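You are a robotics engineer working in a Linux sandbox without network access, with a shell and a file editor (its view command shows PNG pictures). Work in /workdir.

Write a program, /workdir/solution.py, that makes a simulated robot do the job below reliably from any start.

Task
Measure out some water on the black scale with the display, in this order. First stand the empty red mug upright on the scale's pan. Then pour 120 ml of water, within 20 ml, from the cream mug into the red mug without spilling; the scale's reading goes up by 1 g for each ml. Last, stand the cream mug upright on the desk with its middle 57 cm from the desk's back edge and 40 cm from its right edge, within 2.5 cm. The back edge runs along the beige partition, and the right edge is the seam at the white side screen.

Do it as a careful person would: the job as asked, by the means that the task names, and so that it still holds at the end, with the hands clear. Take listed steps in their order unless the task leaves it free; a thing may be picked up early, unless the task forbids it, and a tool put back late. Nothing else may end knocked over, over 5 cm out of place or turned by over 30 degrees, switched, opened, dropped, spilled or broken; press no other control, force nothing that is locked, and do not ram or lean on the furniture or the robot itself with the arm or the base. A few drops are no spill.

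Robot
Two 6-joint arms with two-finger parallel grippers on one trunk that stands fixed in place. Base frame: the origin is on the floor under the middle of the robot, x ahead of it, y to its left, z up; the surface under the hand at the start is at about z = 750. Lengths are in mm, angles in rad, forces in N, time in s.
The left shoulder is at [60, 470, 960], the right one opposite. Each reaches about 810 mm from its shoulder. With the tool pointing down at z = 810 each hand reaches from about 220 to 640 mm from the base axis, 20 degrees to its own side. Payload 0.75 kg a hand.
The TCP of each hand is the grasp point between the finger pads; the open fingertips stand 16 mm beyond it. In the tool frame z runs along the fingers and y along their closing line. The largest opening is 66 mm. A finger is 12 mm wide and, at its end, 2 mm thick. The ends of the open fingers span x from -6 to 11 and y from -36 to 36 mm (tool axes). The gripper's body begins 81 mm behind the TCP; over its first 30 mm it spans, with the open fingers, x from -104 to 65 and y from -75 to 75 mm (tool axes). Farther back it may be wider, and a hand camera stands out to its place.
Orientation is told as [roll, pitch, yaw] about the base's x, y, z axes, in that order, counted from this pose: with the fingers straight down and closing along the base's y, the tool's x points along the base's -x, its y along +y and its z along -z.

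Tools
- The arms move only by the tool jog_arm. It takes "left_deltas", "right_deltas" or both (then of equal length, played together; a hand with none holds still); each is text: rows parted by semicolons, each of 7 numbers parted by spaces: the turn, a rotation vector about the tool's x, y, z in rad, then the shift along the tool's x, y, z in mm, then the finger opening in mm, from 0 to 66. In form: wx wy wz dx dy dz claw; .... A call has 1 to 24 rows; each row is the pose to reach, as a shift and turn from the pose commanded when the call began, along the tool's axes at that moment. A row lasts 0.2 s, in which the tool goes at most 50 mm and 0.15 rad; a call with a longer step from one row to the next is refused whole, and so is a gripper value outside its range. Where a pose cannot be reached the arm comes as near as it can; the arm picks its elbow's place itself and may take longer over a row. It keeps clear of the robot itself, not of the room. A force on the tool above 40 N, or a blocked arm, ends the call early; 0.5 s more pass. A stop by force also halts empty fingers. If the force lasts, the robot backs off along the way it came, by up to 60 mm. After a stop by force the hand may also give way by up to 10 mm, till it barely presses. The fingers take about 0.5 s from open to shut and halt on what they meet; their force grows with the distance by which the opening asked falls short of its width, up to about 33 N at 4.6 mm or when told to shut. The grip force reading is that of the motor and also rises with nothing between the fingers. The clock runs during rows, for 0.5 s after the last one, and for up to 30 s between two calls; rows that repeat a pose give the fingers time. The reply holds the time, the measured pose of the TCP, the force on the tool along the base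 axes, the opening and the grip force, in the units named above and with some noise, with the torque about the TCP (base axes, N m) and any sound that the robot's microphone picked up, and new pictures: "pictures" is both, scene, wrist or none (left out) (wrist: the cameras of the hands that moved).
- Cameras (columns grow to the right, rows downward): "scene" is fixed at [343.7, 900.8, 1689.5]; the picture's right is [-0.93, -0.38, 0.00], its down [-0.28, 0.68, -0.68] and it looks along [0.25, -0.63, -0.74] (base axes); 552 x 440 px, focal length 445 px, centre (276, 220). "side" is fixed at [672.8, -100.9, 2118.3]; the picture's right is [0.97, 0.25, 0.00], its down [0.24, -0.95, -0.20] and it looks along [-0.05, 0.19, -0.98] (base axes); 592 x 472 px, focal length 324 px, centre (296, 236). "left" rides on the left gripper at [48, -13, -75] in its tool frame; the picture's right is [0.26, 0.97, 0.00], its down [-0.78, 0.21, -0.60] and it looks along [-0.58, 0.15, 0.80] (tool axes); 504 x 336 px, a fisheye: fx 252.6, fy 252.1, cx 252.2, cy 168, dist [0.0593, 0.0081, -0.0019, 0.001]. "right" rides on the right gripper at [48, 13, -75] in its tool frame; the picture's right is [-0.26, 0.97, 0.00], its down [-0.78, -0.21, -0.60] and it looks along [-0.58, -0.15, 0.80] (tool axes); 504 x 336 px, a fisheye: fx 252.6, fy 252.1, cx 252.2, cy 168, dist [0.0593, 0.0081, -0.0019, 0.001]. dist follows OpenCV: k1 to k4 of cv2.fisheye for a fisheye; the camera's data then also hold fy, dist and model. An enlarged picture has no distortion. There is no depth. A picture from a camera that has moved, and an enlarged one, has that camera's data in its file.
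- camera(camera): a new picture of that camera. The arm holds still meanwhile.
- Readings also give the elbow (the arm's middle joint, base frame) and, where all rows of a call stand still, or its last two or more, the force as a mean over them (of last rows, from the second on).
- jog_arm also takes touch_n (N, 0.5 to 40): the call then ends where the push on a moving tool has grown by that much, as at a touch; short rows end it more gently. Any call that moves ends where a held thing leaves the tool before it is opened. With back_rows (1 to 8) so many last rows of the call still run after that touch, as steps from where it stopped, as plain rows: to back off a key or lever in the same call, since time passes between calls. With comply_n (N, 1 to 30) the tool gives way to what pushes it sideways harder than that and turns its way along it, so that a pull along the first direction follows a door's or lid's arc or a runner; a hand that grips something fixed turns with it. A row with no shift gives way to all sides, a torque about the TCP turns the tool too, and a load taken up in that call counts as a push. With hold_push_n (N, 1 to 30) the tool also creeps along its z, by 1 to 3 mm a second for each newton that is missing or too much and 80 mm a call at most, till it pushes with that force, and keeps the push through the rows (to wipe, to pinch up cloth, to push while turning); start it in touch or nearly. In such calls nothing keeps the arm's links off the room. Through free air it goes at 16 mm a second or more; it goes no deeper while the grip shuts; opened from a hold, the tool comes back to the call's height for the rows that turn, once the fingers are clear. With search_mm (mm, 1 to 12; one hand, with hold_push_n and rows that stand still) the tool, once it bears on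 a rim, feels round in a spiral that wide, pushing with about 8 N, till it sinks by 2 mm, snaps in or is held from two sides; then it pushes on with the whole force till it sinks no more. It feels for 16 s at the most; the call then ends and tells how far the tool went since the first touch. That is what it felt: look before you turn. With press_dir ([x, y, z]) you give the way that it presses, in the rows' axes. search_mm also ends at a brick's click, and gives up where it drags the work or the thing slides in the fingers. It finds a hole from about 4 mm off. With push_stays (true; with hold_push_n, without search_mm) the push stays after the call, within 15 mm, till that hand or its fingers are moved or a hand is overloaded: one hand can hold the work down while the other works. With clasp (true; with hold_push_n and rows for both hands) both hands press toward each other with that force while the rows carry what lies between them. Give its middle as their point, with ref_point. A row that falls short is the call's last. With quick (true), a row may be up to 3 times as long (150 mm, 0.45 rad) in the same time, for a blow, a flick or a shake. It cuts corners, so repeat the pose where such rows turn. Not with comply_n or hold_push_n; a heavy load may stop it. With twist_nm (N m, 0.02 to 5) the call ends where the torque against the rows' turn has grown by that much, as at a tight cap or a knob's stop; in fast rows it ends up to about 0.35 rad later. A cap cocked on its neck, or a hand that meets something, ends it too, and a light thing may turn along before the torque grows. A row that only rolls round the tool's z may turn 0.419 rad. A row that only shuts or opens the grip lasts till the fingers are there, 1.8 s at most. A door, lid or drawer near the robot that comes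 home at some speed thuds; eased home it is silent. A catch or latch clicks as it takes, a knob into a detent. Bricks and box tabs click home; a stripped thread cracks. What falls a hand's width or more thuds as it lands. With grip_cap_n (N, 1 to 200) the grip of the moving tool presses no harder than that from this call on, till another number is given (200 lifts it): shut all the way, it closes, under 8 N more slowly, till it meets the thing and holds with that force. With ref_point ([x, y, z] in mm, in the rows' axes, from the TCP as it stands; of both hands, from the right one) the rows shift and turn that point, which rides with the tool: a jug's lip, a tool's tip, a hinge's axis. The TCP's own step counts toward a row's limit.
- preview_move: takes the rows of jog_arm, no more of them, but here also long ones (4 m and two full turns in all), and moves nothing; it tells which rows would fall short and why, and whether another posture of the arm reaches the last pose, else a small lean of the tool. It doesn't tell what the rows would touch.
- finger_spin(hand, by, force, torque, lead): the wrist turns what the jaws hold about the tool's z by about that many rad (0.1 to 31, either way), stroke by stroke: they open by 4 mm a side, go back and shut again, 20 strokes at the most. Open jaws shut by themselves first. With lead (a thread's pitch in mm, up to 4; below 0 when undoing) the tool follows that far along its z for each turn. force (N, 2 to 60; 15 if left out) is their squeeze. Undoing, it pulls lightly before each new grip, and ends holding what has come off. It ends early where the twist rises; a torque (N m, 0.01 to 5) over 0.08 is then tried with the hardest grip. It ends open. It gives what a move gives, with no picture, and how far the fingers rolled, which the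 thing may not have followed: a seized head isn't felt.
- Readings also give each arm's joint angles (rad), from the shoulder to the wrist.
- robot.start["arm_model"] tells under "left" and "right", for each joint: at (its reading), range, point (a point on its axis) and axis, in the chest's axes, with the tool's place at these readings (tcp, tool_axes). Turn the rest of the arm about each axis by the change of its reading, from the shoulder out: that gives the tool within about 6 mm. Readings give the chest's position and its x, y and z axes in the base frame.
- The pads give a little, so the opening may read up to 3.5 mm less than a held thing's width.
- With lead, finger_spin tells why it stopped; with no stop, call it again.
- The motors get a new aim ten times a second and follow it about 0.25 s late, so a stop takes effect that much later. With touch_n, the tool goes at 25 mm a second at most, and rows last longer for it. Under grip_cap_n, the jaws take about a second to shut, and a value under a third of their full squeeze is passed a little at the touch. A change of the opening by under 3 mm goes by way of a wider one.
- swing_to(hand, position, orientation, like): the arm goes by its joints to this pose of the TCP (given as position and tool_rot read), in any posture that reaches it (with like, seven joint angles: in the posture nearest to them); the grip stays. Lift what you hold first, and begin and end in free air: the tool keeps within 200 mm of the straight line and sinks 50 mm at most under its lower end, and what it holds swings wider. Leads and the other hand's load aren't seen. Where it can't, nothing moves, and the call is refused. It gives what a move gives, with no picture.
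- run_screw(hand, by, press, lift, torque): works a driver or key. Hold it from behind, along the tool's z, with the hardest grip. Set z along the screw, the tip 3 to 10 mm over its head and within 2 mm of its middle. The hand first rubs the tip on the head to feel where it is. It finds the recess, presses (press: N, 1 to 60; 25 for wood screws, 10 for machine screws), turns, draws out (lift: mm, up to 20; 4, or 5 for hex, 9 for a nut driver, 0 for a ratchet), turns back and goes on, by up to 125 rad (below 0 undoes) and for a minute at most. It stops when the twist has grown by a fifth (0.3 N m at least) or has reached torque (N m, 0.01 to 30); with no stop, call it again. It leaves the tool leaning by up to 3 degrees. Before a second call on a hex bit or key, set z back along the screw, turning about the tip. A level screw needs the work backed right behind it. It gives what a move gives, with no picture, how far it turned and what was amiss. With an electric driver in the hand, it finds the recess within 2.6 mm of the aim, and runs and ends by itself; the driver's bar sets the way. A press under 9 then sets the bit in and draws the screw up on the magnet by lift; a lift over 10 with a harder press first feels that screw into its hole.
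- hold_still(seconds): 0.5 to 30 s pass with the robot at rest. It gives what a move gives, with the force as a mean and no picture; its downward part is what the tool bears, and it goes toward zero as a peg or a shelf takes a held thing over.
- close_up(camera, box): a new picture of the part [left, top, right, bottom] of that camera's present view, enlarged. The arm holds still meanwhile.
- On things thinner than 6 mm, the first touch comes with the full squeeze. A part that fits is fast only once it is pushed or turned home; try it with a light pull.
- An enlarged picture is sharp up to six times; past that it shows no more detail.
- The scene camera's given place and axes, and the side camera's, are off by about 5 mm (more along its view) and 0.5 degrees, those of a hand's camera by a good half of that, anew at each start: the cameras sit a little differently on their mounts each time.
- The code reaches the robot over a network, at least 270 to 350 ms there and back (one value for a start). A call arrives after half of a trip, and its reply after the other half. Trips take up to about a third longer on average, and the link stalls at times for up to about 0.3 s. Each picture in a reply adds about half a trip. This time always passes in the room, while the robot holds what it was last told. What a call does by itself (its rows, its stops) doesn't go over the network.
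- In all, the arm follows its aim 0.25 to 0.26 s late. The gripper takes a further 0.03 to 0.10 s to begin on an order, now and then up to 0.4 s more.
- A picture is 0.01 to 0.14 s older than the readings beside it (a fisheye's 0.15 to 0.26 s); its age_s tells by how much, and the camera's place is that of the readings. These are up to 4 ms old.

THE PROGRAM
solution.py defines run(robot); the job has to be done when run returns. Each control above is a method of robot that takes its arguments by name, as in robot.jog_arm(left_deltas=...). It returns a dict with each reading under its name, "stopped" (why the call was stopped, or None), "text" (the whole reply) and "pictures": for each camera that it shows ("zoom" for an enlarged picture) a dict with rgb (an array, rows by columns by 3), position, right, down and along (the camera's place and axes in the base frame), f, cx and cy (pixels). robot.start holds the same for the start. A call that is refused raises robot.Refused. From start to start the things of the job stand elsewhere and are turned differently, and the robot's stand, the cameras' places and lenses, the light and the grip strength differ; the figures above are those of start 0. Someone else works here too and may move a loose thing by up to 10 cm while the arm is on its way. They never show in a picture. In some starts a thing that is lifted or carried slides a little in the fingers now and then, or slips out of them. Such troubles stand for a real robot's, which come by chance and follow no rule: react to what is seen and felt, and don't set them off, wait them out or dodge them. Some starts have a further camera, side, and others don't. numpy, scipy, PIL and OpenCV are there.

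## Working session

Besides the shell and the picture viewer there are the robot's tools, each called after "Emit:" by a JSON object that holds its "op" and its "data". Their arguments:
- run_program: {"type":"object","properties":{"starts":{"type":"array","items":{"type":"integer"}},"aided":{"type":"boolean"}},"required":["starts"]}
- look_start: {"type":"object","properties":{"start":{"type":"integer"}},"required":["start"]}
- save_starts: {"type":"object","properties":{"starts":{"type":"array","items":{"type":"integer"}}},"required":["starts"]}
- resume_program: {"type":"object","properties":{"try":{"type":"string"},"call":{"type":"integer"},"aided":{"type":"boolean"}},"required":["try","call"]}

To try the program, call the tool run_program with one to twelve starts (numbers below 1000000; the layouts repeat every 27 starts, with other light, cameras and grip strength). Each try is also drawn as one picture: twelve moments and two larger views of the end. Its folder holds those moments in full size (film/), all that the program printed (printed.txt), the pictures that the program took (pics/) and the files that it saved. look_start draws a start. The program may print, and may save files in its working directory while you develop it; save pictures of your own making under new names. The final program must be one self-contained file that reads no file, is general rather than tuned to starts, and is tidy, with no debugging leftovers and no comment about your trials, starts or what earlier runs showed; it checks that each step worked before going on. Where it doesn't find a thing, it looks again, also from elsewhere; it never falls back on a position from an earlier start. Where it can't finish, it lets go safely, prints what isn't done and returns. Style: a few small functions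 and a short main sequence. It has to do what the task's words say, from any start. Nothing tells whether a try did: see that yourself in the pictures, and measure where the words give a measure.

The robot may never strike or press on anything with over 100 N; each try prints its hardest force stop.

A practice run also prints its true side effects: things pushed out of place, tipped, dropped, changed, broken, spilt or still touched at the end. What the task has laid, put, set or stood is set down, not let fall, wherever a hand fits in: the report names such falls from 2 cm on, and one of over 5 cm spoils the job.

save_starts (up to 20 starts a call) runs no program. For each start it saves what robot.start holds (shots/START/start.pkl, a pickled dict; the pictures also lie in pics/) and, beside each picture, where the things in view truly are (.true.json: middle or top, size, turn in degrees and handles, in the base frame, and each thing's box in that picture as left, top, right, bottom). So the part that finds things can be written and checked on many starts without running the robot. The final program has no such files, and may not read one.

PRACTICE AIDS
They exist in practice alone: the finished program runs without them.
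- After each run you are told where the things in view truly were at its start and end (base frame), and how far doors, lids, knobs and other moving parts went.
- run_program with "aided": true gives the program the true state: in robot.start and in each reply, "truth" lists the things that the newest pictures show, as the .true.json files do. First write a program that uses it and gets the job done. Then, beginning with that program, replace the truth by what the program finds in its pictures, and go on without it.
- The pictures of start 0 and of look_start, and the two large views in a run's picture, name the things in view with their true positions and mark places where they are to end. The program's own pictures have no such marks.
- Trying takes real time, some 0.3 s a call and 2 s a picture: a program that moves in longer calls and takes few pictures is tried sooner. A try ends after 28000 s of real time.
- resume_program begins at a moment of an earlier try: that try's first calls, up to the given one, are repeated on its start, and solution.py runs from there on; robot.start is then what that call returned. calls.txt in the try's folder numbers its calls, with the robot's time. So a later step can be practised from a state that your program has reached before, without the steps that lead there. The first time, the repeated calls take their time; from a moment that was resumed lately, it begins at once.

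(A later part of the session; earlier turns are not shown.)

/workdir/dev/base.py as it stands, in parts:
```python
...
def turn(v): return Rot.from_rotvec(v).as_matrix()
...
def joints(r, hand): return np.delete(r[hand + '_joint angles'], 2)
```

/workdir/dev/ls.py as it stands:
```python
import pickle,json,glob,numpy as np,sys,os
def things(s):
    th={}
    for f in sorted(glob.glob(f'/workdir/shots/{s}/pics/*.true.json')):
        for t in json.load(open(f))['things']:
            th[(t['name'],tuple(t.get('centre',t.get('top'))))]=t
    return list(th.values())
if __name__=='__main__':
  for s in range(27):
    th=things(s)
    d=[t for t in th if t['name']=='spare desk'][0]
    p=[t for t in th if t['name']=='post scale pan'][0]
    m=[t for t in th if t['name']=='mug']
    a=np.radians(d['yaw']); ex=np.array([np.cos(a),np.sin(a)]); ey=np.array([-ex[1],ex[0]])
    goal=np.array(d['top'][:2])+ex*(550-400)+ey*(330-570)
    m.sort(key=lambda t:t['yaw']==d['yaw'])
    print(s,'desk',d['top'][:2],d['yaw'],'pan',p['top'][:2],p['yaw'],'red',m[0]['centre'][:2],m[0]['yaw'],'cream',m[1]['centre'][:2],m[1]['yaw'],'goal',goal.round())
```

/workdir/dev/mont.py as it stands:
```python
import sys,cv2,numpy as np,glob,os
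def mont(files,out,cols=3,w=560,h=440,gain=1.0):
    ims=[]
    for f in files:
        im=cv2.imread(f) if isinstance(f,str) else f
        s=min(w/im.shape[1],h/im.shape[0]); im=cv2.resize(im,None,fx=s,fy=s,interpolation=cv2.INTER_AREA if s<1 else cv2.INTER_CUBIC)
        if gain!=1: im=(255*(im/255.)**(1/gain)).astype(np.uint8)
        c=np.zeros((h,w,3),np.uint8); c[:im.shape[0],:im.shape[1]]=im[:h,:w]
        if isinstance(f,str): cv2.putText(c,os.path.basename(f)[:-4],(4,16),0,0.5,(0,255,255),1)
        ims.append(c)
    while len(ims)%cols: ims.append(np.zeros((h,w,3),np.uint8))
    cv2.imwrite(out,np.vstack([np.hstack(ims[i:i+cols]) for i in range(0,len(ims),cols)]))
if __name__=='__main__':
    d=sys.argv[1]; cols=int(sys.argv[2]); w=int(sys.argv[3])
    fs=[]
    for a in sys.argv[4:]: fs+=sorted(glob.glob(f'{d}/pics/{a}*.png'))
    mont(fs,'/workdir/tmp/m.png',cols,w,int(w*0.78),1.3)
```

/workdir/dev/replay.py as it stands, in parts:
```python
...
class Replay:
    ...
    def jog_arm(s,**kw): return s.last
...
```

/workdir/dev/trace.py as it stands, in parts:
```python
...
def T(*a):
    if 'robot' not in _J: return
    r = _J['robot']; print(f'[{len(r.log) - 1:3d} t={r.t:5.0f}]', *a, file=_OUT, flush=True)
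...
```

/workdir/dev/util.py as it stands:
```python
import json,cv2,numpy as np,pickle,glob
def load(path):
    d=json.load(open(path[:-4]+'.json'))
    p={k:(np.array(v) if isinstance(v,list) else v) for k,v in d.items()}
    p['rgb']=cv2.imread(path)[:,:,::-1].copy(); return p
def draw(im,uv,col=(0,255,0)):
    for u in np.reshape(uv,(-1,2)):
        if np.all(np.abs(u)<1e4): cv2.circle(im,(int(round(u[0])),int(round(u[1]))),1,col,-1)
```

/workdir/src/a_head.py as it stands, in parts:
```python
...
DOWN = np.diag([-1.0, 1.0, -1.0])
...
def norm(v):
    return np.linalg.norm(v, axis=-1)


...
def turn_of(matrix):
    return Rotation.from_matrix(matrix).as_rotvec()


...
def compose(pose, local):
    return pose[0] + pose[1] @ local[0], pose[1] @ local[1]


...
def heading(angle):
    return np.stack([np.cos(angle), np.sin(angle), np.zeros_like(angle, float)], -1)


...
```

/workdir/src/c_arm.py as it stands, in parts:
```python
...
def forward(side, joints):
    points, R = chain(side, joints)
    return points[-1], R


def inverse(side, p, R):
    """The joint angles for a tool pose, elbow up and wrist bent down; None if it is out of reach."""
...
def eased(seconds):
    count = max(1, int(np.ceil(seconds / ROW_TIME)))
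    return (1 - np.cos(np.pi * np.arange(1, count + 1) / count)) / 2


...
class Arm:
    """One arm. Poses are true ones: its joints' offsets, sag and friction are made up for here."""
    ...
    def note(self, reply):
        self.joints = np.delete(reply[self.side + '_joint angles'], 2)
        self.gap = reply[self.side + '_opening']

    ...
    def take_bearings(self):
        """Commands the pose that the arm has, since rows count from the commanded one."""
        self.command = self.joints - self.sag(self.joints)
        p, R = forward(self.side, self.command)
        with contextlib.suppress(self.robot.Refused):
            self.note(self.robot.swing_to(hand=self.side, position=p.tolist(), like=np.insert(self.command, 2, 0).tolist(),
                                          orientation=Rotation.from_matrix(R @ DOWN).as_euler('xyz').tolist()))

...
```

```bash
cd /workdir && cat runs/017_start12/trace.txt | cut -c1-260 | head -80; cat runs/017_start12/printed.txt | cut -c1-300
```

```text
[  6 t=   11] look sc si | scale sc [-2 -3  0]| red sisc [-4  1  0] h-3| cream scsi [-4 -2  1] h-0
[ 11 t=   20] look sc si le | scale lesisc [1 0 0]| red sisc [0 2 0] h-3| cream lescsi [ 0 -1  1] h-0 | play l [-0. -0.  0.  0. -0.  0.]
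[ 17 t=   30] look sc si le | scale lescsi [3 1 0]| red silesc [2 2 1] h-3| cream scsile [ 2 -1  1] h-0 | play l [-0.  -0.  -0.1  0.1 -0.1 -0. ]
[ 22 t=   39] look sc si le | scale scsi [3 1 0]| red sc [2 2 1] h-3| cream scsi [2 0 1] h-0 | play l [0. 0. 0. 0. 0. 0.]
[ 22 t=   39] find_back 37.0 [450.4 722.7 749.9]
[ 22 t=   39] find_screen 2.4 [442.1 162.8 749.9]
[ 28 t=   52] look sc si ri | scale riscsi [4 2 0]| red risisc [2 3 0] h-3| cream riscsi [2 0 1] h-0 | play r [-0.  0.  0.  0.  0. -0.]
[ 33 t=   61] look sc si ri | scale riscsi [3 1 0]| red risisc [2 1 0] h-3| cream riscsi [ 2 -1  1] h-0 | play r [-0.1  0.   0.  -0.3  0.   0.1]
[ 40 t=   70] look sc si ri | scale scsi [3 2 0]| red sisc [2 3 0] h-3| cream riscsi [2 0 1] h-0 | play r [-0.  -0.  -0.  -0.2 -0.1  0.1]
[ 40 t=   70] find_back 56.6 [450.2 723.1 749.7]
[ 40 t=   70] find_screen 3.0 [441.8 168.2 749.7]
[ 40 t=   70] find_seam 8.6 [441.6 155.2 749.7]
[ 43 t=   76] look sc si | scale scsi [3 0 0]| red sisc [2 1 0] h-3| cream scsi [ 2 -3  1] h-0
[ 49 t=   87] look sc si le | scale lescsi [3 0 0]| red lesisc [2 1 1] h-3| cream lescsi [ 2 -3  1] h-0 | play l [-0.   0.  -0.   0.1  0.  -0.1]
[ 49 t=   87] TAKE red left [279.4 145.2 831. ] lean 0 facing -55 grip-handle 148
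[ 50 t=   90] settle left [279.4 145.2 873. ] [-1.3  0.3  0.9] [ 0.  -0.2 -0.2] elbow 1.87
[ 57 t=  100] look sc si le | scale lescsi [3 0 0]| red silesc [0 1 1] h1 tilt 1.1/2 hold [33.2 -0.  80.4] gap 3.9| cream scsi [ 2 -3  1] h-0 | play l [ 0.1  0.1  0.1 -0.2  0.  -0.1]
[ 57 t=  100] route [[304, 165, 785], [550, 320, 785], [550, 320, 785]]
[ 62 t=  108] look sc si le | scale sisc [3 0 0]| red silesc [2 2 1] h0 tilt 1.1/1 hold [34.7  0.  79.8] gap 3.9| cream scsi [ 2 -3  1] h-0 | play l [-0.1  0.2 -0.1  0.1 -0.1 -0.2]
[ 62 t=  108] SET red [549.6 319.7 767.5] handle 80
[ 64 t=  113] settle left [524.8 295.5 859.3] [0.9 0.2 2.1] [-0.1 -0.2  0.3] elbow 1.37
[ 73 t=  126] look sc si le | scale sisc [ 3  0 -1]| red silesc [2 2 0] h1| cream scsi [ 2 -2  1] h-0 | play l [-0.   0.2  0.  -0.  -0.  -0.1]
[ 75 t=  126] look sc si | scale sisc [ 3  0 -1]| red sisc [2 1 0] h1| cream scsi [ 2 -3  1] h-0
[ 82 t=  140] look sc si le | scale scsi [ 3  0 -1]| red sisc [2 2 0] h1| cream lescsi [ 2 -3  1] h0 | play l [ 0.   0.  -0.1  0.2 -0.1 -0. ]
[ 82 t=  140] TAKE cream left [450.2 -25.  831. ] lean 40 facing -80 grip-handle -72
[ 83 t=  144] settle left [450.2 -25.  873. ] [-0.2  1.  -1.3] [-0.1 -0.  -0. ] elbow 1.26
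[ 87 t=  151] !!! Mishap the left arm was stopped: stopped in row 7 (left hand): the force on the tool passed its limit at 40 N (the readings are from after the stop); the commanded pose is now the measured one
[ 90 t=  156] !!! Mishap the left arm was stopped: stopped in row 3 (left hand): the force on the tool passed its limit at 40 N (the readings are from after the stop); the commanded pose is now the measured one
[ 93 t=  160] !!! Mishap the left arm was stopped: stopped in row 3 (left hand): the force on the tool passed its limit at 40 N (the readings are from after the stop); the commanded pose is now the measured one
[ 96 t=  164] !!! Mishap the left arm was stopped: stopped in row 3 (left hand): the force on the tool passed its limit at 40 N (the readings are from after the stop); the commanded pose is now the measured one
[ 99 t=  168] !!! Mishap the left arm was stopped: stopped in row 3 (left hand): the force on the tool passed its limit at 40 N (the readings are from after the stop); the commanded pose is now the measured one
[102 t=  172] !!! Mishap the left arm was stopped: stopped in row 3 (left hand): the force on the tool passed its limit at 40 N (the readings are from after the stop); the commanded pose is now the measured one
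[105 t=  177] !!! Mishap the left arm was stopped: stopped in row 4 (left hand): the force on the tool passed its limit at 40 N (the readings are from after the stop); the commanded pose is now the measured one
[107 t=  180] route [[468, 1, 785], [486, -14, 785], [486, -14, 770]]
[109 t=  184] SET cream [485.8 -13.6 750. ] handle -90
[110 t=  187] settle left [450.1 -25.3 843.2] [ 0.3 -0.2 -0.2] [-0.  -0.2  0.1] elbow 1.28
[117 t=  206] END poured 0 mark [434.  152.1 749.5]
   STOP/SOUND 86 stopped in row 7 (left hand): the force on the tool passed its limit at 40 N (the readings are from after the stop); the commanded pose is now the measured one None
Trying again, since the left arm was stopped: stopped in row 7 (left hand): the force on the tool passed its limit at 40 N (the readings are from after the stop); the commanded pose is now the measured one.
   STOP/SOUND 89 stopped in row 3 (left hand): the force on the tool passed its limit at 40 N (the readings are from after the stop); the commanded pose is now the measured one None
Trying again, since the left arm was stopped: stopped in row 3 (left hand): the force on the tool passed its limit at 40 N (the readings are from after the stop); the commanded pose is now the measured one.
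   STOP/SOUND 92 stopped in row 3 (left hand): the force on the tool passed its limit at 40 N (the readings are from after the stop); the commanded pose is now the measured one None
Trying again, since the left arm was stopped: stopped in row 3 (left hand): the force on the tool passed its limit at 40 N (the readings are from after the stop); the commanded pose is now the measured one.
   STOP/SOUND 95 stopped in row 3 (left hand): the force on the tool passed its limit at 40 N (the readings are from after the stop); the commanded pose is now the measured one None
Trying again, since the left arm was stopped: stopped in row 3 (left hand): the force on the tool passed its limit at 40 N (the readings are from after the stop); the commanded pose is now the measured one.
   STOP/SOUND 98 stopped in row 3 (left hand): the force on the tool passed its limit at 40 N (the readings are from after the stop); the commanded pose is now the measured one None
Not done, since the left arm was stopped: stopped in row 3 (left hand): the force on the tool passed its limit at 40 N (the readings are from after the stop); the commanded pose is now the measured one: pouring the water; standing the cream mug on its mark.
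   STOP/SOUND 101 stopped in row 3 (left hand): the force on the tool passed its limit at 40 N (the readings are from after the stop); the commanded pose is now the measured one None
Trying again, since the left arm was stopped: stopped in row 3 (left hand): the force on the tool passed its limit at 40 N (the readings are from after the stop); the commanded pose is now the measured one.
   STOP/SOUND 104 stopped in row 4 (left hand): the force on the tool passed its limit at 40 N (the readings are from after the stop); the commanded pose is now the measured one None
Trying again, since the left arm was stopped: stopped in row 4 (left hand): the force on the tool passed its limit at 40 N (the readings are from after the stop); the commanded pose is now the measured one.
The scale shows 0 ml in the red mug. That is not the amount that was asked for.
```

```bash
cd /workdir/dev && cat replay.py | head -40; cat > ft.py <<'E'
import sys,pickle,numpy as np
np.set_printoptions(precision=2,suppress=True,linewidth=220)
log=pickle.load(open(f'/workdir/runs/{sys.argv[1]}/log.pkl','rb'))
a,b=int(sys.argv[2]),int(sys.argv[3]); side=sys.argv[4]
for i,(n,kw,r) in enumerate(log):
    if a<=i<=b and isinstance(r,dict) and side+'_ft_force' in r:
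        k=kw.get(side+'_deltas','')
        rows=k.split(';')
        print(i,n,len(rows) if k else '',np.array(r[side+'_position']),'F',np.array(r[side+'_ft_force']),'T',np.array(r[side+'_wrist_torque']),'q',np.array(r[side+'_joint angles']),r[side+'_opening'],'STOP' if r.get('stopped') else '')
        if len(sys.argv)>5 and k:
            for x in rows: print('      ',np.array(x.split(),float))
E
python ft.py 017_start12 40 112 left; python ft.py 017_start12 86 86 left 1
```

```text
import sys,time,pickle,copy; sys.path.insert(0,'/workdir/dev')
for f in ('a_head','b_vision','c_arm','d_sight','e_plan','f_job'): exec(compile(open(f'/workdir/src/{f}.py').read(),f,'exec'))
from util import draw
from mont import mont
from ls import things
np.set_printoptions(precision=1,suppress=True,linewidth=200)
class Replay:
    class Refused(Exception): pass
    def __init__(s,path,drop_side=False):
        s.log=pickle.load(open(path,'rb')); s.start=dict(s.log[0][2]); s.i=0; s.last=s.start
        if drop_side: s.start['pictures']={k:v for k,v in s.start['pictures'].items() if k!='side'}
    def skip_to(s,name,camera=None):
        while True:
            s.i+=1; n,kw,r=s.log[s.i]
            if isinstance(r,dict) and 'left_joint angles' in r: s.last=r
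            if n==name and (camera is None or kw['camera']==camera): return r
    def camera(s,camera): return s.skip_to('camera',camera)
    def close_up(s,camera,box): return s.skip_to('close_up',camera)
    def hold_still(s,seconds): return s.skip_to('hold_still')
    def jog_arm(s,**kw): return s.last
    def swing_to(s,**kw): return s.last
def truth_of(th):
    d=[t for t in th if t['name']=='spare desk'][0]; p=[t for t in th if t['name']=='post scale pan'][0]
    m=sorted([t for t in th if t['name']=='mug'],key=lambda t:t['yaw']==d['yaw'])
    out={}
    for n,t in zip(('red','cream'),m):
        c=np.array(t['centre'])-19*heading(t['yaw']*DEG); c[2]=750; out[n]=(c,t['yaw']*DEG)
    a=(p['yaw']+90)*DEG; out['scale']=(np.array(p['top'])-18*heading(a),a)
    a=(d['yaw']+90)*DEG; out['desk']=(np.array(d['top'])+390*heading(a)+610*heading(a-np.pi/2),a)
    return out
def overlay(v,ths):
    im=v.picture['rgb'][:,:,::-1].copy()
    for t in ths:
        for c in t.curves(v.mount.p): draw(im,v.project(c[0]))
    return im
41 jog_arm  [ 247.4  476.3 1100.3] F [-0.3  0.4 -0.5] T [0.01 0.03 0.02] q [ 0.01 -0.55  0.    1.94 -0.04  1.76 -0.01] 65.9 
44 jog_arm 20 [ 279.3  145.  1019.6] F [ 1.1  0.9 -2.2] T [-0.39 -0.16 -0.01] q [ 1.    0.12  0.    1.56 -0.05  1.47  0.02] 65.9 
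45 jog_arm 10 [277.7 147.2 889.6] F [ 1.  -0.8 -2.2] T [-0.4  -0.14  0.03] q [ 1.    0.24  0.    1.84 -0.04  1.07  0.02] 65.9 
48 hold_still  [277.6 147.3 889.7] F [ 1.1 -0.5 -2.6] T [-0.34 -0.11  0.03] q [ 1.    0.24  0.    1.84 -0.04  1.07  0.02] 65.9 
50 jog_arm 6 [276.3 147.4 873.4] F [-2.1  2.1 -1.8] T [-0.38 -0.15  0.  ] q [ 1.    0.27  0.    1.87 -0.05  1.01  0.02] 36.0 
51 jog_arm 9 [277.4 146.7 831.3] F [-1.7  3.5 -2.9] T [-0.37 -0.14  0.04] q [ 1.    0.35  0.    1.91 -0.05  0.89  0.02] 36.0 
52 jog_arm 4 [277.7 146.9 831.4] F [ 4.2 -5.8  1.4] T [0.43 0.2  0.11] q [ 1.    0.35  0.    1.91 -0.05  0.89  0.03] 3.9 
53 jog_arm 8 [277.2 146.2 868.2] F [-4.4  5.2 -7.8] T [-0.43 -0.07  0.02] q [ 1.    0.28  0.    1.87 -0.05  1.    0.02] 3.9 
56 hold_still  [277.4 145.9 868.7] F [-2.4  2.8 -6.7] T [-0.37 -0.05  0.  ] q [ 1.    0.28  0.    1.87 -0.05  1.    0.02] 3.9 
58 jog_arm 21 [526.5 295.2 872.2] F [ 5.1 -2.4 -1.7] T [0.21 0.4  0.  ] q [ 0.38  0.58  0.    1.35 -0.07  1.2  -0.5 ] 3.9 
61 hold_still  [526.4 295.1 872.3] F [ 2.1 -0.3 -3. ] T [ 0.07  0.09 -0.06] q [ 0.38  0.58  0.    1.35 -0.07  1.2  -0.5 ] 3.9 
63 jog_arm 6 [520.8 293.7 863.7] F [-13.4   5.4  -6.4] T [-0.26 -0.27  0.  ] q [ 0.4   0.58  0.    1.38 -0.08  1.18 -0.48] 3.9 
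64 jog_arm 5 [521.6 294.5 862.4] F [ 7.2 -3.3 -2.7] T [0.18 0.41 0.01] q [ 0.39  0.59  0.    1.37 -0.08  1.19 -0.48] 3.9 
65 jog_arm 8 [522.1 293.4 850.6] F [ 7.8 -3.   2.6] T [0.   0.5  0.04] q [ 0.39  0.61  0.    1.39 -0.08  1.14 -0.48] 3.9 
66 jog_arm 6 [522.1 293.5 850.6] F [-1.5  0.8  6.1] T [ 0.1   0.07 -0.03] q [ 0.39  0.61  0.    1.38 -0.08  1.15 -0.49] 3.9 
67 jog_arm 4 [522.2 293.  850.2] F [ 3.  -1.7  5.7] T [0.05 0.34 0.03] q [ 0.4   0.61  0.    1.38 -0.08  1.15 -0.48] 35.8 
68 jog_arm 9 [520.6 294.4 900.1] F [ 1.5 -0.4 -2.4] T [ 0.23  0.22 -0.03] q [ 0.4   0.56  0.    1.3  -0.08  1.31 -0.49] 35.8 
69 jog_arm 4 [520.9 294.3 900.4] F [ 1.3 -0.5 -1.8] T [0.2  0.27 0.01] q [ 0.4   0.56  0.    1.3  -0.08  1.31 -0.49] 65.9 
72 hold_still  [521.3 293.9 900.8] F [ 0.8 -1.2 -0.9] T [0.15 0.2  0.04] q [ 0.4   0.56  0.    1.3  -0.08  1.31 -0.49] 65.9 
76 jog_arm 9 [ 521.8  293.6 1016.9] F [ 6.5 -2.7  2.5] T [0.06 0.2  0.01] q [ 0.4   0.53  0.    0.95 -0.08  1.7  -0.51] 65.9 
77 jog_arm 15 [ 442.3  -25.2 1015. ] F [-7.8  7.7 -3.5] T [ 0.01  0.07 -0.06] q [ 0.81  0.6   0.    0.97  0.4   1.03 -0.74] 65.9 
78 jog_arm 10 [442.9 -27.8 888.3] F [ 6.2 -3.2  1. ] T [ 0.31  0.21 -0.25] q [ 0.81  0.7   0.    1.22  0.55  0.71 -0.96] 65.9 
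81 hold_still  [442.7 -27.9 888.1] F [ 4.5 -4.   1.5] T [ 0.23  0.17 -0.17] q [ 0.81  0.7   0.    1.22  0.55  0.71 -0.96] 65.9 
83 jog_arm 6 [440.6 -23.8 868.6] F [-4.9  4.5 -1.8] T [-0.21 -0.28  0.21] q [ 0.8   0.72  0.    1.26  0.59  0.67 -1.02] 35.8 
84 jog_arm 8 [439.1 -25.3 827.8] F [-11.1  11.2  -0.1] T [-0.17 -0.25  0.27] q [ 0.81  0.79  0.    1.28  0.66  0.6  -1.1 ] 35.8 
85 jog_arm 4 [440.9 -24.7 828.3] F [-1.1  0.2  0.9] T [ 0.32  0.09 -0.08] q [ 0.81  0.79  0.    1.28  0.66  0.6  -1.11] 8.5 
86 jog_arm 9 [438.3 -20.8 831.4] F [-4.9  4.  -0.8] T [ 0.03 -0.15  0.1 ] q [ 0.81  0.78  0.    1.26  0.59  0.66 -1.02] 8.5 STOP
87 swing_to  [437.8 -20.5 831.2] F [  0.9  -1.2 -14.7] T [-0.28 -0.15  0.16] q [ 0.81  0.78  0.    1.26  0.58  0.66 -1.02] 8.5 
88 jog_arm 4 [438.2 -20.6 832.4] F [  6.7  -6.4 -12.7] T [ 0.07  0.11 -0.1 ] q [ 0.81  0.78  0.    1.26  0.58  0.66 -1.02] 8.5 
89 jog_arm 6 [434.6 -18.9 830.7] F [-15.4  13.6  -1.4] T [-0.25 -0.13  0.2 ] q [ 0.81  0.77  0.    1.28  0.61  0.65 -1.05] 8.3 STOP
90 swing_to  [434.4 -18.5 830.8] F [  0.9  -2.5 -13.5] T [-0.3  -0.13  0.19] q [ 0.81  0.77  0.    1.28  0.6   0.65 -1.04] 8.3 
91 jog_arm 4 [434.3 -18.6 831.8] F [  6.2  -6.3 -12.7] T [ 0.16  0.1  -0.11] q [ 0.81  0.77  0.    1.28  0.6   0.65 -1.04] 8.3 
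92 jog_arm 6 [431.7 -16.6 831.7] F [-15.1  15.1  -1.8] T [-0.24 -0.1   0.18] q [ 0.81  0.76  0.    1.31  0.63  0.64 -1.07] 8.3 STOP
93 swing_to  [431.6 -16.7 832.2] F [ 14.8 -14.5 -11.7] T [ 0.24  0.32 -0.2 ] q [ 0.81  0.76  0.    1.3   0.62  0.64 -1.07] 8.3 
94 jog_arm 4 [431.8 -17.1 833. ] F [ 12.4 -12.4 -12.3] T [ 0.19  0.33 -0.19] q [ 0.81  0.76  0.    1.31  0.62  0.64 -1.07] 8.3 
95 jog_arm 6 [427.7 -15.  831.5] F [-13.4  12.9  -1.1] T [-0.22 -0.18  0.2 ] q [ 0.81  0.75  0.    1.32  0.63  0.64 -1.08] 8.0 STOP
96 swing_to  [427.7 -14.7 831.6] F [  3.   -4.  -13.6] T [-0.24 -0.09  0.15] q [ 0.81  0.75  0.    1.32  0.62  0.64 -1.07] 8.0 
97 jog_arm 4 [427.7 -14.8 832.5] F [  3.8  -3.8 -13.5] T [-0.2  -0.13  0.27] q [ 0.81  0.75  0.    1.32  0.62  0.64 -1.07] 8.0 
98 jog_arm 6 [425.5 -13.7 832.4] F [-13.   12.2  -1.4] T [-0.19 -0.21  0.22] q [ 0.81  0.74  0.    1.34  0.64  0.64 -1.08] 7.8 STOP
99 swing_to  [425.5 -13.5 832.5] F [  4.5  -2.9 -12.7] T [-0.15 -0.01  0.18] q [ 0.81  0.74  0.    1.33  0.63  0.64 -1.07] 7.8 
100 jog_arm 4 [425.7 -13.6 833.2] F [  2.6  -3.8 -12.4] T [-0.13 -0.04  0.22] q [ 0.81  0.74  0.    1.33  0.63  0.64 -1.07] 7.8 
101 jog_arm 6 [423.2 -11.3 833.1] F [-15.6  15.4  -1.2] T [-0.23 -0.09  0.2 ] q [ 0.81  0.73  0.    1.36  0.64  0.63 -1.08] 7.7 STOP
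102 swing_to  [423.2 -11.3 833.1] F [  3.2  -4.  -12.8] T [-0.27 -0.07  0.17] q [ 0.81  0.73  0.    1.36  0.63  0.63 -1.08] 7.6 
103 jog_arm 4 [423.7 -11.2 833.8] F [  2.6  -3.4 -13.9] T [-0.22 -0.07  0.19] q [ 0.81  0.73  0.    1.36  0.63  0.63 -1.08] 7.6 
104 jog_arm 6 [421.1  -8.1 836.4] F [-4.3  5.7 -1.6] T [-0.12  0.05  0.15] q [ 0.81  0.71  0.    1.39  0.66  0.61 -1.1 ] 7.6 STOP
105 swing_to  [421.   -7.9 836.2] F [  3.3  -3.8 -14.1] T [-0.24 -0.07  0.22] q [ 0.81  0.71  0.    1.39  0.65  0.61 -1.1 ] 7.6 
106 jog_arm 4 [421.1  -8.4 837.3] F [  3.4  -3.2 -13.4] T [-0.19 -0.04  0.21] q [ 0.81  0.71  0.    1.39  0.65  0.61 -1.1 ] 7.6 
107 jog_arm 6 [421.5  -8.9 861.9] F [ 4.8 -5.5 -8.2] T [-0.09  0.13  0.09] q [ 0.81  0.65  0.    1.42  0.68  0.59 -1.13] 7.6 
108 jog_arm 6 [440.2 -23.8 873.3] F [-10.9  10.1  -6.8] T [-0.02  0.1   0.03] q [ 0.81  0.71  0.    1.27  0.59  0.66 -1.02] 7.6 
109 jog_arm 6 [440.4 -27.7 852.4] F [ 6.8 -6.8 -5.1] T [ 0.16  0.21 -0.12] q [ 0.81  0.75  0.    1.26  0.62  0.64 -1.05] 7.6 
110 jog_arm 6 [440.6 -25.1 839.8] F [-2.9  3.6 -6.4] T [ 0.04  0.26 -0.1 ] q [ 0.81  0.77  0.    1.28  0.64  0.62 -1.08] 7.6 
111 jog_arm 8 [440.6 -27.6 834.4] F [-13.9  13.4  -4. ] T [-0.22 -0.06  0.22] q [ 0.81  0.78  0.    1.27  0.66  0.6  -1.1 ] 7.6 
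112 jog_arm 7 [439.2 -30.4 830.8] F [-4.6  1.7  8.6] T [ 0.2   0.18 -0.01] q [ 0.81  0.79  0.    1.27  0.68  0.6  -1.11] 7.6 
86 jog_arm 9 [438.3 -20.8 831.4] F [-4.9  4.  -0.8] T [ 0.03 -0.15  0.1 ] q [ 0.81  0.78  0.    1.26  0.59  0.66 -1.02] 8.5 STOP
       [ -0.02  -0.03   0.01 -18.46   3.6  -16.89   0.  ]
       [ -0.04  -0.06   0.03 -36.91   7.2  -33.78   0.  ]
       [ -0.04  -0.06   0.03 -44.18   8.41 -42.01   0.  ]
       [ -0.04  -0.06   0.03 -50.14   8.66 -50.95   0.  ]
       [ -0.04  -0.06   0.03 -54.97   8.86 -58.19   0.  ]
       [ -0.04  -0.06   0.03 -56.81   8.93 -60.95   0.  ]
       [ -0.04  -0.06   0.03 -56.81   8.93 -60.95   0.  ]
       [ -0.04  -0.06   0.03 -56.81   8.93 -60.95   0.  ]
       [ -0.03  -0.04   0.02 -43.15   6.13 -47.11   0.  ]
```

```bash
cd /workdir/dev && python ft.py 017_start1 98 126 right; python - <<'E'
import pickle
log=pickle.load(open('/workdir/runs/017_start12/log.pkl','rb'))
print(log[86][2]['text']); print(log[87][2]['text'] if isinstance(log[87][2],dict) else log[87][2])
E
```

```text
98 jog_arm 9 [ 579.7 -165.6  829.2] F [ 2.   1.7 -0.5] T [-0.12  0.26  0.1 ] q [ 0.44  0.75  0.    1.29  0.43  0.69 -0.8 ] 36.0 
99 jog_arm 4 [ 580.  -165.   829.9] F [ 2.5  0.7 -0.1] T [-0.01 -0.28 -0.14] q [ 0.44  0.75  0.    1.29  0.43  0.69 -0.81] 7.2 
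100 jog_arm 9 [ 581.3 -164.7  877.3] F [ 5.4  2.3 -6.4] T [-0.32  0.21  0.17] q [ 0.44  0.68  0.    1.26  0.39  0.77 -0.76] 5.4 
103 hold_still  [ 581.4 -164.5  877.7] F [ 5.8  2.  -6.2] T [-0.29  0.2   0.15] q [ 0.44  0.68  0.    1.26  0.39  0.77 -0.76] 5.4 
105 jog_arm 7 [ 593.5 -154.4  877. ] F [19.3  8.5 -2.9] T [-0.33  0.2   0.14] q [ 0.45  0.83  0.    0.94  0.3   1.07 -0.64] 5.2 
106 jog_arm 16 [ 585.8 -152.   867.5] F [-21.  -10.4  -5.1] T [ 0.11 -0.36 -0.07] q [ 0.46  0.83  0.    0.97  0.29  1.06 -0.65] 5.2 STOP
107 swing_to  [ 585.4 -152.3  868.3] F [  4.4   1.3 -12.1] T [ 0.04 -0.17 -0.08] q [ 0.46  0.83  0.    0.96  0.29  1.06 -0.65] 5.2 
108 jog_arm 4 [ 586.  -152.1  869.3] F [  5.3   3.2 -11.6] T [ 0.06 -0.16 -0.05] q [ 0.46  0.83  0.    0.96  0.29  1.06 -0.65] 5.2 
109 jog_arm 6 [ 586.  -152.2  879.2] F [23.2 10.4 -6.2] T [-0.13  0.24  0.14] q [ 0.46  0.83  0.    0.93  0.3   1.1  -0.65] 5.2 
110 jog_arm 6 [ 585.5 -152.1  869.5] F [-4.5 -2.2 -9.7] T [ 0.05 -0.57 -0.11] q [ 0.46  0.83  0.    0.97  0.31  1.06 -0.67] 5.2 
111 jog_arm 6 [ 578.6 -159.9  853. ] F [-21.9 -11.2  -6.5] T [ 0.24 -0.43 -0.19] q [ 0.46  0.82  0.    1.03  0.3   1.03 -0.67] 5.2 STOP
112 swing_to  [ 579.9 -159.4  855.4] F [29.2 14.8 -9. ] T [-0.29  0.14  0.12] q [ 0.46  0.82  0.    1.02  0.3   1.03 -0.67] 5.2 
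113 jog_arm 4 [ 579.9 -159.5  855.9] F [ 10.8   5.6 -11.4] T [ 0.13 -0.3  -0.06] q [ 0.46  0.82  0.    1.02  0.3   1.03 -0.67] 5.2 
114 jog_arm 6 [ 577.  -160.6  854.6] F [-12.   -6.1  -3.2] T [ 0.17 -0.41 -0.17] q [ 0.45  0.82  0.    1.03  0.3   1.04 -0.68] 5.2 STOP
115 swing_to  [ 577.4 -161.7  855.2] F [  6.2   3.  -11.4] T [-0.17  0.05  0.03] q [ 0.45  0.82  0.    1.02  0.3   1.05 -0.68] 5.2 
116 jog_arm 4 [ 578.  -161.4  856.2] F [13.1  5.8 -8.5] T [-0.29  0.18  0.13] q [ 0.45  0.82  0.    1.02  0.3   1.05 -0.68] 5.2 
117 jog_arm 6 [ 575.7 -162.4  853.2] F [-14.1  -6.3  -4.3] T [ 0.19 -0.48 -0.16] q [ 0.45  0.81  0.    1.04  0.3   1.04 -0.69] 5.2 STOP
118 swing_to  [ 576.  -163.3  852.8] F [  8.6   3.4 -12.1] T [-0.06 -0.06  0.  ] q [ 0.45  0.81  0.    1.04  0.29  1.04 -0.69] 5.2 
119 jog_arm 4 [ 576.2 -163.3  853.9] F [  8.3   4.2 -11.4] T [ 0.01 -0.08 -0.04] q [ 0.45  0.81  0.    1.03  0.29  1.04 -0.69] 5.2 
120 jog_arm 6 [ 573.5 -164.9  850.8] F [-9.8 -4.8 -3.6] T [-0.05 -0.1  -0.01] q [ 0.45  0.81  0.    1.05  0.3   1.04 -0.7 ] 5.0 STOP
121 swing_to  [ 574.1 -166.5  850.8] F [ -5.   -1.4 -14.4] T [ 0.14 -0.54 -0.11] q [ 0.45  0.81  0.    1.05  0.29  1.05 -0.7 ] 5.0 
122 jog_arm 4 [ 574.5 -166.   852.2] F [  8.6   4.5 -11.6] T [-0.09 -0.2  -0.01] q [ 0.45  0.81  0.    1.04  0.29  1.05 -0.7 ] 5.0 
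123 jog_arm 6 [ 571.3 -168.6  848.6] F [-13.9  -7.2  -4.2] T [ 0.1  -0.29 -0.04] q [ 0.45  0.8   0.    1.07  0.31  1.03 -0.72] 5.0 STOP
124 swing_to  [ 570.7 -170.6  846.9] F [ -2.   -1.6 -14.7] T [ 0.2  -0.5  -0.15] q [ 0.45  0.8   0.    1.08  0.3   1.04 -0.72] 5.0 
125 jog_arm 4 [ 571.4 -170.2  848.5] F [ -4.3  -2.5 -13.2] T [ 0.17 -0.53 -0.14] q [ 0.45  0.8   0.    1.07  0.3   1.04 -0.72] 5.0 
126 jog_arm 6 [ 572.4 -169.2  866.7] F [ 4.4  2.8 -6.5] T [-0.03 -0.11 -0.03] q [ 0.44  0.75  0.    1.12  0.34  1.   -0.76] 5.0 
t: 150.3
left_position: [438.3, -20.8, 831.4]
left_tool_rot: [0.006, -0.623, -1.435]
left_ft_force: [-4.9, 4.0, -0.8]
left_wrist_torque: [0.03, -0.15, 0.1]
left_opening: 8.5
left_grip_force: 22.1
left_joint angles: [0.805, 0.784, 0.0, 1.258, 0.588, 0.656, -1.019]
left_elbow: [236.0, 287.1, 1130.2]
right_position: [253.8, -473.0, 1103.7]
right_tool_rot: [-0.028, -0.031, -0.045]
right_ft_force: [0.5, -0.4, 0.1]
right_wrist_torque: [0.03, 0.0, 0.0]
right_opening: 65.9
right_grip_force: 0.1
right_joint angles: [0.016, -0.552, 0.0, 1.934, -0.031, 1.731, 0.056]
right_elbow: [-47.0, -472.1, 1246.9]
left joints allow a turn about the tool's z of: [1.92, -4.014]
chest position: [0.2, -0.0, 959.8]
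chest axes: [[1.0, 0.0, 0.0], [0.0, 1.0, 0.0], [0.0, 0.0, 1.0]]
stops so far: 1, the hardest at 40 N
stopped in row 7 (left hand): the force on the tool passed its limit at 40 N (the readings are from after the stop); the commanded pose is now the measured one
t: 151.4
left_position: [437.8, -20.5, 831.2]
left_tool_rot: [0.003, -0.62, -1.435]
left_ft_force: [0.9, -1.2, -14.7]
left_wrist_torque: [-0.28, -0.15, 0.16]
left_opening: 8.5
left_grip_force: 22.1
left_joint angles: [0.805, 0.784, 0.0, 1.258, 0.585, 0.661, -1.018]
left_elbow: [236.0, 287.1, 1130.2]
right_position: [253.8, -473.0, 1103.7]
right_tool_rot: [-0.028, -0.031, -0.045]
right_ft_force: [-0.3, 0.8, 0.1]
right_wrist_torque: [0.01, -0.01, 0.0]
right_opening: 65.9
right_grip_force: 0.0
right_joint angles: [0.016, -0.552, 0.0, 1.934, -0.031, 1.731, 0.056]
right_elbow: [-47.0, -472.1, 1246.9]
chest position: [0.3, -0.0, 959.8]
chest axes: [[1.0, 0.0, -0.0001], [0.0, 1.0, 0.0], [0.0001, 0.0, 1.0]]
stops so far: 1, the hardest at 40 N
```

```bash
cd /workdir/dev && cat > tq.py <<'E'
import sys; sys.path.insert(0,'/workdir/dev')
from replay import *
np.set_printoptions(precision=2,suppress=True,linewidth=220)
def jac(side,q):
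    p,R=forward(side,q); J=[]
    for d in np.eye(6)*1e-5:
        p2,R2=forward(side,q+d); J.append(np.r_[(p2-p)/1000,turn_of(R2@R.T)]/1e-5)
    return np.array(J).T
def series(path,side):
    log=pickle.load(open(path,'rb')); cmd=None; out=[]
    for i,(n,kw,r) in enumerate(log):
        if not(isinstance(r,dict) and side+'_ft_force' in r): continue
        q=np.delete(r[side+'_joint angles'],2); rows=None
        if n=='swing_to' and kw['hand']==side: cmd=(np.array(kw['position']),Rotation.from_euler('xyz',kw['orientation']).as_matrix()@DOWN)
        elif n=='jog_arm' and side+'_deltas' in kw and cmd is not None:
            rows=np.array([x.split() for x in kw[side+'_deltas'].split(';')],float)
            rows=[inverse(side,*cmd)]+[inverse(side,*compose(cmd,(x[3:6],turn(x[:3])))) for x in rows]
            x=np.array(kw[side+'_deltas'].split(';')[-1].split(),float); cmd=compose(cmd,(x[3:6],turn(x[:3])))
            if r['stopped']: cmd=forward(side,q)
        elif n!='hold_still': continue
        if cmd is None: continue
        tau=-jac(side,q).T@np.r_[r[side+'_ft_force'],r[side+'_wrist_torque']]
        out.append(dict(i=i,n=n,q=q,c=inverse(side,*cmd),tau=tau,F=np.array(r[side+'_ft_force']),stop=r.get('stopped'),rows=rows,gap=r[side+'_opening']))
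    return out
if __name__=='__main__':
    a,b=int(sys.argv[2]),int(sys.argv[3])
    for e in series(f'/workdir/runs/{sys.argv[1]}/log.pkl',sys.argv[4]):
        if a<=e['i']<=b:
            print(e['i'],e['n'][:4],'q',e['q'][1:3].round(3),'c-q mrad',((e['c']-e['q'])*1000).round(),'tau',e['tau'],'|F|',norm(e['F']).round(),'STOP' if e['stop'] else '')
            if len(sys.argv)>5 and e['rows'] is not None:
                for r in e['rows']: print('        ',((r-e['rows'][0])*1000).round())
E
python tq.py 017_start12 76 112 left; python tq.py 017_start12 86 89 left 1;  python tq.py 017_start1 98 114 right; python tq.py 017_start1 106 106 right 1
```

```text
76 jog_ q [0.53 0.95] c-q mrad [ -2. -32.   8.   1. -11.   3.] tau [-0.09  0.63  1.73  0.02  1.18  0.01] |F| 7.0 
77 jog_ q [0.6  0.97] c-q mrad [ -0. -23.  -4.   3.  -8.   5.] tau [-0.98 -1.64 -3.21  0.14 -2.3   0.01] |F| 12.0 
78 jog_ q [0.7  1.22] c-q mrad [ -0. -31.  11.  12.  -8. -14.] tau [1.62 0.73 1.74 0.18 0.93 0.1 ] |F| 7.0 
81 hold q [0.7  1.22] c-q mrad [ -0. -31.  10.  12.  -6. -12.] tau [ 0.54  1.09  1.86 -0.09  0.84  0.06] |F| 6.0 
83 jog_ q [0.72 1.26] c-q mrad [  1. -26.  -2.  -1.  -2.   5.] tau [-0.5  -1.38 -2.18  0.22 -0.85 -0.02] |F| 7.0 
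84 jog_ q [0.79 1.28] c-q mrad [ -1. -28.   2.  10.  -6. -10.] tau [-0.98 -1.87 -4.5   0.43 -2.19 -0.08] |F| 16.0 
85 jog_ q [0.79 1.28] c-q mrad [ -0. -28.   4.   6.  -6.  -6.] tau [-0.55  0.15 -0.24  0.09 -0.39  0.04] |F| 1.0 
86 jog_ q [0.78 1.26] c-q mrad [-0. -0.  0. -0.  0. -0.] tau [-0.79 -1.22 -2.08  0.23 -1.02  0.01] |F| 6.0 STOP
87 swin q [0.78 1.26] c-q mrad [ -0. -69. -14.   3.  -5.  -1.] tau [ 0.15 -8.55 -4.56  0.67 -0.36 -0.07] |F| 15.0 
88 jog_ q [0.78 1.26] c-q mrad [ -0. -69. -13.   3.  -5.  -1.] tau [ 0.77 -6.76 -1.96  0.54  0.65  0.02] |F| 16.0 
89 jog_ q [0.77 1.28] c-q mrad [ 0. -0.  0. -0.  0.  0.] tau [-2.23 -3.24 -6.43  0.41 -3.37 -0.11] |F| 21.0 STOP
90 swin q [0.77 1.28] c-q mrad [ -1. -68. -10.   7.  -5.  -5.] tau [-0.31 -7.64 -3.82  0.44 -0.17 -0.1 ] |F| 14.0 
91 jog_ q [0.77 1.28] c-q mrad [  0. -68. -10.   7.  -6.  -3.] tau [ 0.56 -6.81 -2.08  0.59  0.55  0.04] |F| 15.0 
92 jog_ q [0.76 1.31] c-q mrad [-0. -0.  0.  0.  0. -0.] tau [-1.57 -3.6  -6.9   0.62 -3.44 -0.11] |F| 21.0 STOP
93 swin q [0.76 1.3 ] c-q mrad [ -0. -68. -11.   2.  -3.  -3.] tau [ 1.63 -4.87  1.7   0.13  2.41 -0.01] |F| 24.0 
94 jog_ q [0.76 1.31] c-q mrad [ -0. -66. -13.   2.  -3.  -3.] tau [ 1.25 -5.62  0.55  0.21  1.83 -0.03] |F| 21.0 
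95 jog_ q [0.75 1.32] c-q mrad [ 0.  0. -0. -0.  0.  0.] tau [-1.56 -2.78 -5.82  0.52 -2.91 -0.07] |F| 19.0 STOP
96 swin q [0.75 1.32] c-q mrad [  0. -67. -12.   7.  -3. -10.] tau [ 0.13 -7.34 -3.07  0.45  0.26 -0.09] |F| 14.0 
97 jog_ q [0.75 1.32] c-q mrad [  0. -65. -10.   7.  -3. -12.] tau [ 0.71 -7.25 -2.94  0.49  0.47 -0.16] |F| 15.0 
98 jog_ q [0.74 1.34] c-q mrad [ 0. -0.  0. -0.  0.  0.] tau [-1.62 -2.85 -5.72  0.52 -2.79 -0.07] |F| 18.0 STOP
99 swin q [0.74 1.33] c-q mrad [  0. -67. -10.   7.  -4.  -9.] tau [ 1.3  -6.86 -2.79  0.55  0.45 -0.15] |F| 14.0 
100 jog_ q [0.74 1.33] c-q mrad [  0. -65. -10.   8.  -4. -10.] tau [ 0.09 -6.77 -2.89  0.37  0.2  -0.16] |F| 13.0 
101 jog_ q [0.73 1.36] c-q mrad [ 0. -0.  0. -0.  0.  0.] tau [-1.71 -3.28 -7.01  0.59 -3.52 -0.13] |F| 22.0 STOP
102 swin q [0.73 1.36] c-q mrad [  0. -67. -12.   1.   0.  -2.] tau [ 0.26 -6.78 -2.71  0.36  0.35 -0.12] |F| 14.0 
103 jog_ q [0.73 1.36] c-q mrad [  0. -66. -12.   3.  -2.  -7.] tau [ 0.21 -7.58 -3.4   0.47  0.14 -0.13] |F| 15.0 
104 jog_ q [0.71 1.39] c-q mrad [ 0. -0. -0. -0.  0.  0.] tau [ 0.15 -1.78 -2.73  0.24 -1.08 -0.16] |F| 7.0 STOP
105 swin q [0.71 1.39] c-q mrad [  0. -66. -14.   3.  -0.  -5.] tau [ 0.42 -7.54 -3.2   0.43  0.28 -0.16] |F| 15.0 
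106 jog_ q [0.71 1.39] c-q mrad [  0. -64. -14.   3.  -0.  -5.] tau [ 0.68 -7.24 -3.14  0.46  0.26 -0.16] |F| 14.0 
107 jog_ q [0.65 1.42] c-q mrad [  1. -46. -11.   4.  -5.  -2.] tau [ 0.4  -4.2  -0.84  0.05  0.62 -0.16] |F| 11.0 
108 jog_ q [0.71 1.27] c-q mrad [  1. -34. -23.   5.  -5.  -4.] tau [-1.52 -5.57 -6.73  0.66 -3.05 -0.09] |F| 16.0 
109 jog_ q [0.75 1.26] c-q mrad [ -2. -43. -10.  10.  -8. -11.] tau [ 0.68 -2.39  0.59  0.07  0.97 -0.02] |F| 11.0 
110 jog_ q [0.77 1.28] c-q mrad [ -0. -45. -14.   9.  -1.  -8.] tau [-0.17 -4.74 -3.93  0.47 -1.38 -0.07] |F| 8.0 
111 jog_ q [0.78 1.27] c-q mrad [ -1. -32.  -8.  16.  -9. -21.] tau [-1.58 -4.71 -6.99  0.6  -3.19 -0.16] |F| 20.0 
112 jog_ q [0.79 1.27] c-q mrad [-5. -1.  5. -7. -4. -4.] tau [-1.67  4.53  1.59 -0.57 -0.63 -0.08] |F| 10.0 
86 jog_ q [0.78 1.26] c-q mrad [-0. -0.  0. -0.  0. -0.] tau [-0.79 -1.22 -2.08  0.23 -1.02  0.01] |F| 6.0 STOP
         [0. 0. 0. 0. 0. 0.]
         [  0. -38.  -4.  -6.   4.   7.]
         [  1. -73. -15. -14.  11.  17.]
         [  0. -88. -24. -30.  24.  36.]
         [  -0. -106.  -29.  -50.   42.   60.]
         [  -1. -120.  -34.  -65.   57.   79.]
         [  -1. -125.  -36.  -71.   63.   86.]
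         [  -1. -125.  -36.  -71.   63.   86.]
         [  -1. -125.  -36.  -71.   63.   86.]
         [  0. -99. -28. -66.  59.  82.]
87 swin q [0.78 1.26] c-q mrad [ -0. -69. -14.   3.  -5.  -1.] tau [ 0.15 -8.55 -4.56  0.67 -0.36 -0.07] |F| 15.0 
88 jog_ q [0.78 1.26] c-q mrad [ -0. -69. -13.   3.  -5.  -1.] tau [ 0.77 -6.76 -1.96  0.54  0.65  0.02] |F| 16.0 
         [0. 0. 0. 0. 0. 0.]
         [0. 0. 0. 0. 0. 0.]
         [0. 0. 0. 0. 0. 0.]
         [0. 0. 0. 0. 0. 0.]
         [0. 0. 0. 0. 0. 0.]
89 jog_ q [0.77 1.28] c-q mrad [ 0. -0.  0. -0.  0.  0.] tau [-2.23 -3.24 -6.43  0.41 -3.37 -0.11] |F| 21.0 STOP
         [0. 0. 0. 0. 0. 0.]
         [ -0. -36.  26.  17. -14. -18.]
         [ -1. -57.  49.  42. -35. -48.]
         [ -2. -67.  60.  56. -44. -63.]
         [ -2. -67.  60.  56. -44. -63.]
         [ -2. -67.  60.  56. -44. -63.]
         [ -1. -41.  51.  51. -40. -59.]
98 jog_ q [0.75 1.29] c-q mrad [ -0. -24.  -6.  11.  -3.  -9.] tau [-0.37 -0.25  0.32 -0.07  0.08  0.01] |F| 3.0 
99 jog_ q [0.75 1.29] c-q mrad [ -0. -22.  -6.   8.   1.  -4.] tau [ 0.54  0.52  1.    0.05  0.78 -0.  ] |F| 3.0 
100 jog_ q [0.68 1.26] c-q mrad [ -0. -42. -14.  13.  -2.  -2.] tau [ 0.28 -3.69 -1.04  0.48  0.24  0.15] |F| 9.0 
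103 hold q [0.68 1.26] c-q mrad [ -1. -40. -14.  13.  -2.  -2.] tau [ 0.58 -3.54 -0.89  0.5   0.34  0.13] |F| 9.0 
105 jog_ q [0.83 0.94] c-q mrad [ -1. -42. -11.   8.  -1.   1.] tau [ 1.42 -0.37  3.72  0.3   3.52  0.11] |F| 21.0 
106 jog_ q [0.83 0.97] c-q mrad [-0.  0. -0.  0. -0. -0.] tau [-1.16 -4.92 -7.31  0.55 -4.36  0.05] |F| 24.0 STOP
107 swin q [0.83 0.96] c-q mrad [  2. -69. -10.   2.  -6.   1.] tau [ 0.79 -6.82 -2.94  0.7   0.44 -0.02] |F| 13.0 
108 jog_ q [0.83 0.96] c-q mrad [  2. -69.  -9.   2.  -6.   1.] tau [ 0.05 -6.37 -2.36  0.42  0.73  0.  ] |F| 13.0 
109 jog_ q [0.83 0.93] c-q mrad [  1. -61.  -4.   7.  -4.   4.] tau [ 1.75 -2.01  3.66  0.26  4.27  0.06] |F| 26.0 
110 jog_ q [0.83 0.97] c-q mrad [ -0. -52.  -9.   5.  -3.   7.] tau [-0.16 -5.86 -4.12  0.74 -0.9   0.1 ] |F| 11.0 
111 jog_ q [0.82 1.03] c-q mrad [ 0. -0.  0.  0. -0. -0.] tau [-0.82 -6.06 -8.33  0.65 -4.49 -0.06] |F| 25.0 STOP
112 swin q [0.82 1.02] c-q mrad [  0. -69.  -5.   4.  -5.   9.] tau [ 1.27 -2.26  5.35  0.15  5.57  0.1 ] |F| 34.0 
113 jog_ q [0.82 1.02] c-q mrad [  0. -68.  -5.   4.  -5.   9.] tau [ 0.51 -5.29 -0.37  0.35  2.1   0.03] |F| 17.0 
114 jog_ q [0.82 1.03] c-q mrad [-0. -0.  0. -0.  0.  0.] tau [-0.4  -2.91 -4.25  0.37 -2.25 -0.04] |F| 14.0 STOP
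106 jog_ q [0.83 0.97] c-q mrad [-0.  0. -0.  0. -0. -0.] tau [-1.16 -4.92 -7.31  0.55 -4.36  0.05] |F| 24.0 STOP
         [0. 0. 0. 0. 0. 0.]
         [  8. -39.  18.   2. -10.  -5.]
         [ 20. -55.  50.   7. -23. -13.]
         [ 40. -77.  95.  12. -43. -22.]
         [  67. -104.  149.   17.  -66.  -32.]
         [ 100. -131.  205.   22.  -90.  -43.]
         [ 137. -156.  258.   27. -113.  -53.]
         [ 177. -178.  303.   31. -132.  -60.]
         [ 216. -196.  340.   35. -148.  -66.]
         [ 253. -208.  368.   38. -160.  -69.]
         [ 285. -217.  387.   39. -169.  -70.]
         [ 309. -222.  399.   40. -174.  -71.]
         [ 324. -225.  405.   41. -177.  -71.]
         [ 329. -225.  407.   41. -178.  -70.]
         [ 329. -225.  407.   41. -178.  -70.]
         [ 329. -225.  407.   41. -178.  -70.]
         [ 326. -200.  399.   36. -174.  -67.]
```

```bash
cd /workdir && ls runs/017_start12 runs/017_start12/film
```

```text
runs/017_start12:
calls.txt
film
film.png
log.pkl
pics
printed.txt
solution.py
trace.txt

runs/017_start12/film:
00_0s.png
01_12s.png
02_27s.png
03_44s.png
04_59s.png
05_76s.png
06_87s.png
07_106s.png
08_126s.png
09_153s.png
10_180s.png
11_206s.png
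```

```bash
cd /workdir && cp solution.py old/solution_dev_017.py && cat src/a_head.py src/c_arm.py > solution.py && cat >> solution.py <<'E'
np.set_printoptions(precision=1,suppress=True,linewidth=200)
def run(robot):
    arm=Arm(robot,'left'); arm.opening=0
    def go(tag,cmds):
        poses=[forward('left',c) for c in cmds]; p0,R0=forward('left',arm.command)
        text='; '.join(' '.join(f'{v:.5f}' for v in [*turn_of(R0.T@R),*(R0.T@(p-p0)),0]) for p,R in poses)
        r=robot.jog_arm(left_deltas=text); arm.note(r); arm.command=cmds[-1]
        F=np.array(r['left_ft_force']); o=heading(arm.joints[0]*-1)
        print(tag,'q',(arm.joints[[1,2,4]]*1000).round().astype(int),'c-q',((arm.command-arm.joints)[[1,2,4]]*1000).round().astype(int),'z',round(r['left_position'][2]),'Fr %.0f Fz %.0f |F| %.0f'%(F@o,F[2],norm(F)),(r['stopped'] or '')[:17])
        if r['stopped']:
            arm.take_bearings()
    def by(tag,d,n,ease=False):
        c=arm.command.copy(); sh=eased(n*.2-.01) if ease else np.arange(1,n+1)/n
        go(tag,[c+np.array(d)*s/1000 for s in sh])
    arm.load=.55
    for i in range(4): by('load',[0,-15,-4,0,0,0],3)
    for i in range(3): by('j2up',[0,-40,0,0,40,0],4)
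    for i in range(3): by('retr',[0,-15,25,0,-10,0],4)
    go('rest',[arm.command]*3)
    for i in range(4): by('ext',[0,15,-25,0,10,0],4)
    for n in (16,8,5,3):
        by(f'retr{n}',[0,-75,125,0,-50,0],n,True)
        by(f'ext{n}',[0,75,-125,0,50,0],n,True)
    by('ext far',[0,130,-250,0,110,0],20,True)
    for i in range(3): by('retr',[0,-15,25,0,-10,0],4)
    for i in range(3): by('ext',[0,15,-25,0,10,0],4)
    for n in (16,8):
        by(f'retr{n}',[0,-75,125,0,-50,0],n,True)
        by(f'ext{n}',[0,75,-125,0,50,0],n,True)
E
```

```text
(no output)
```

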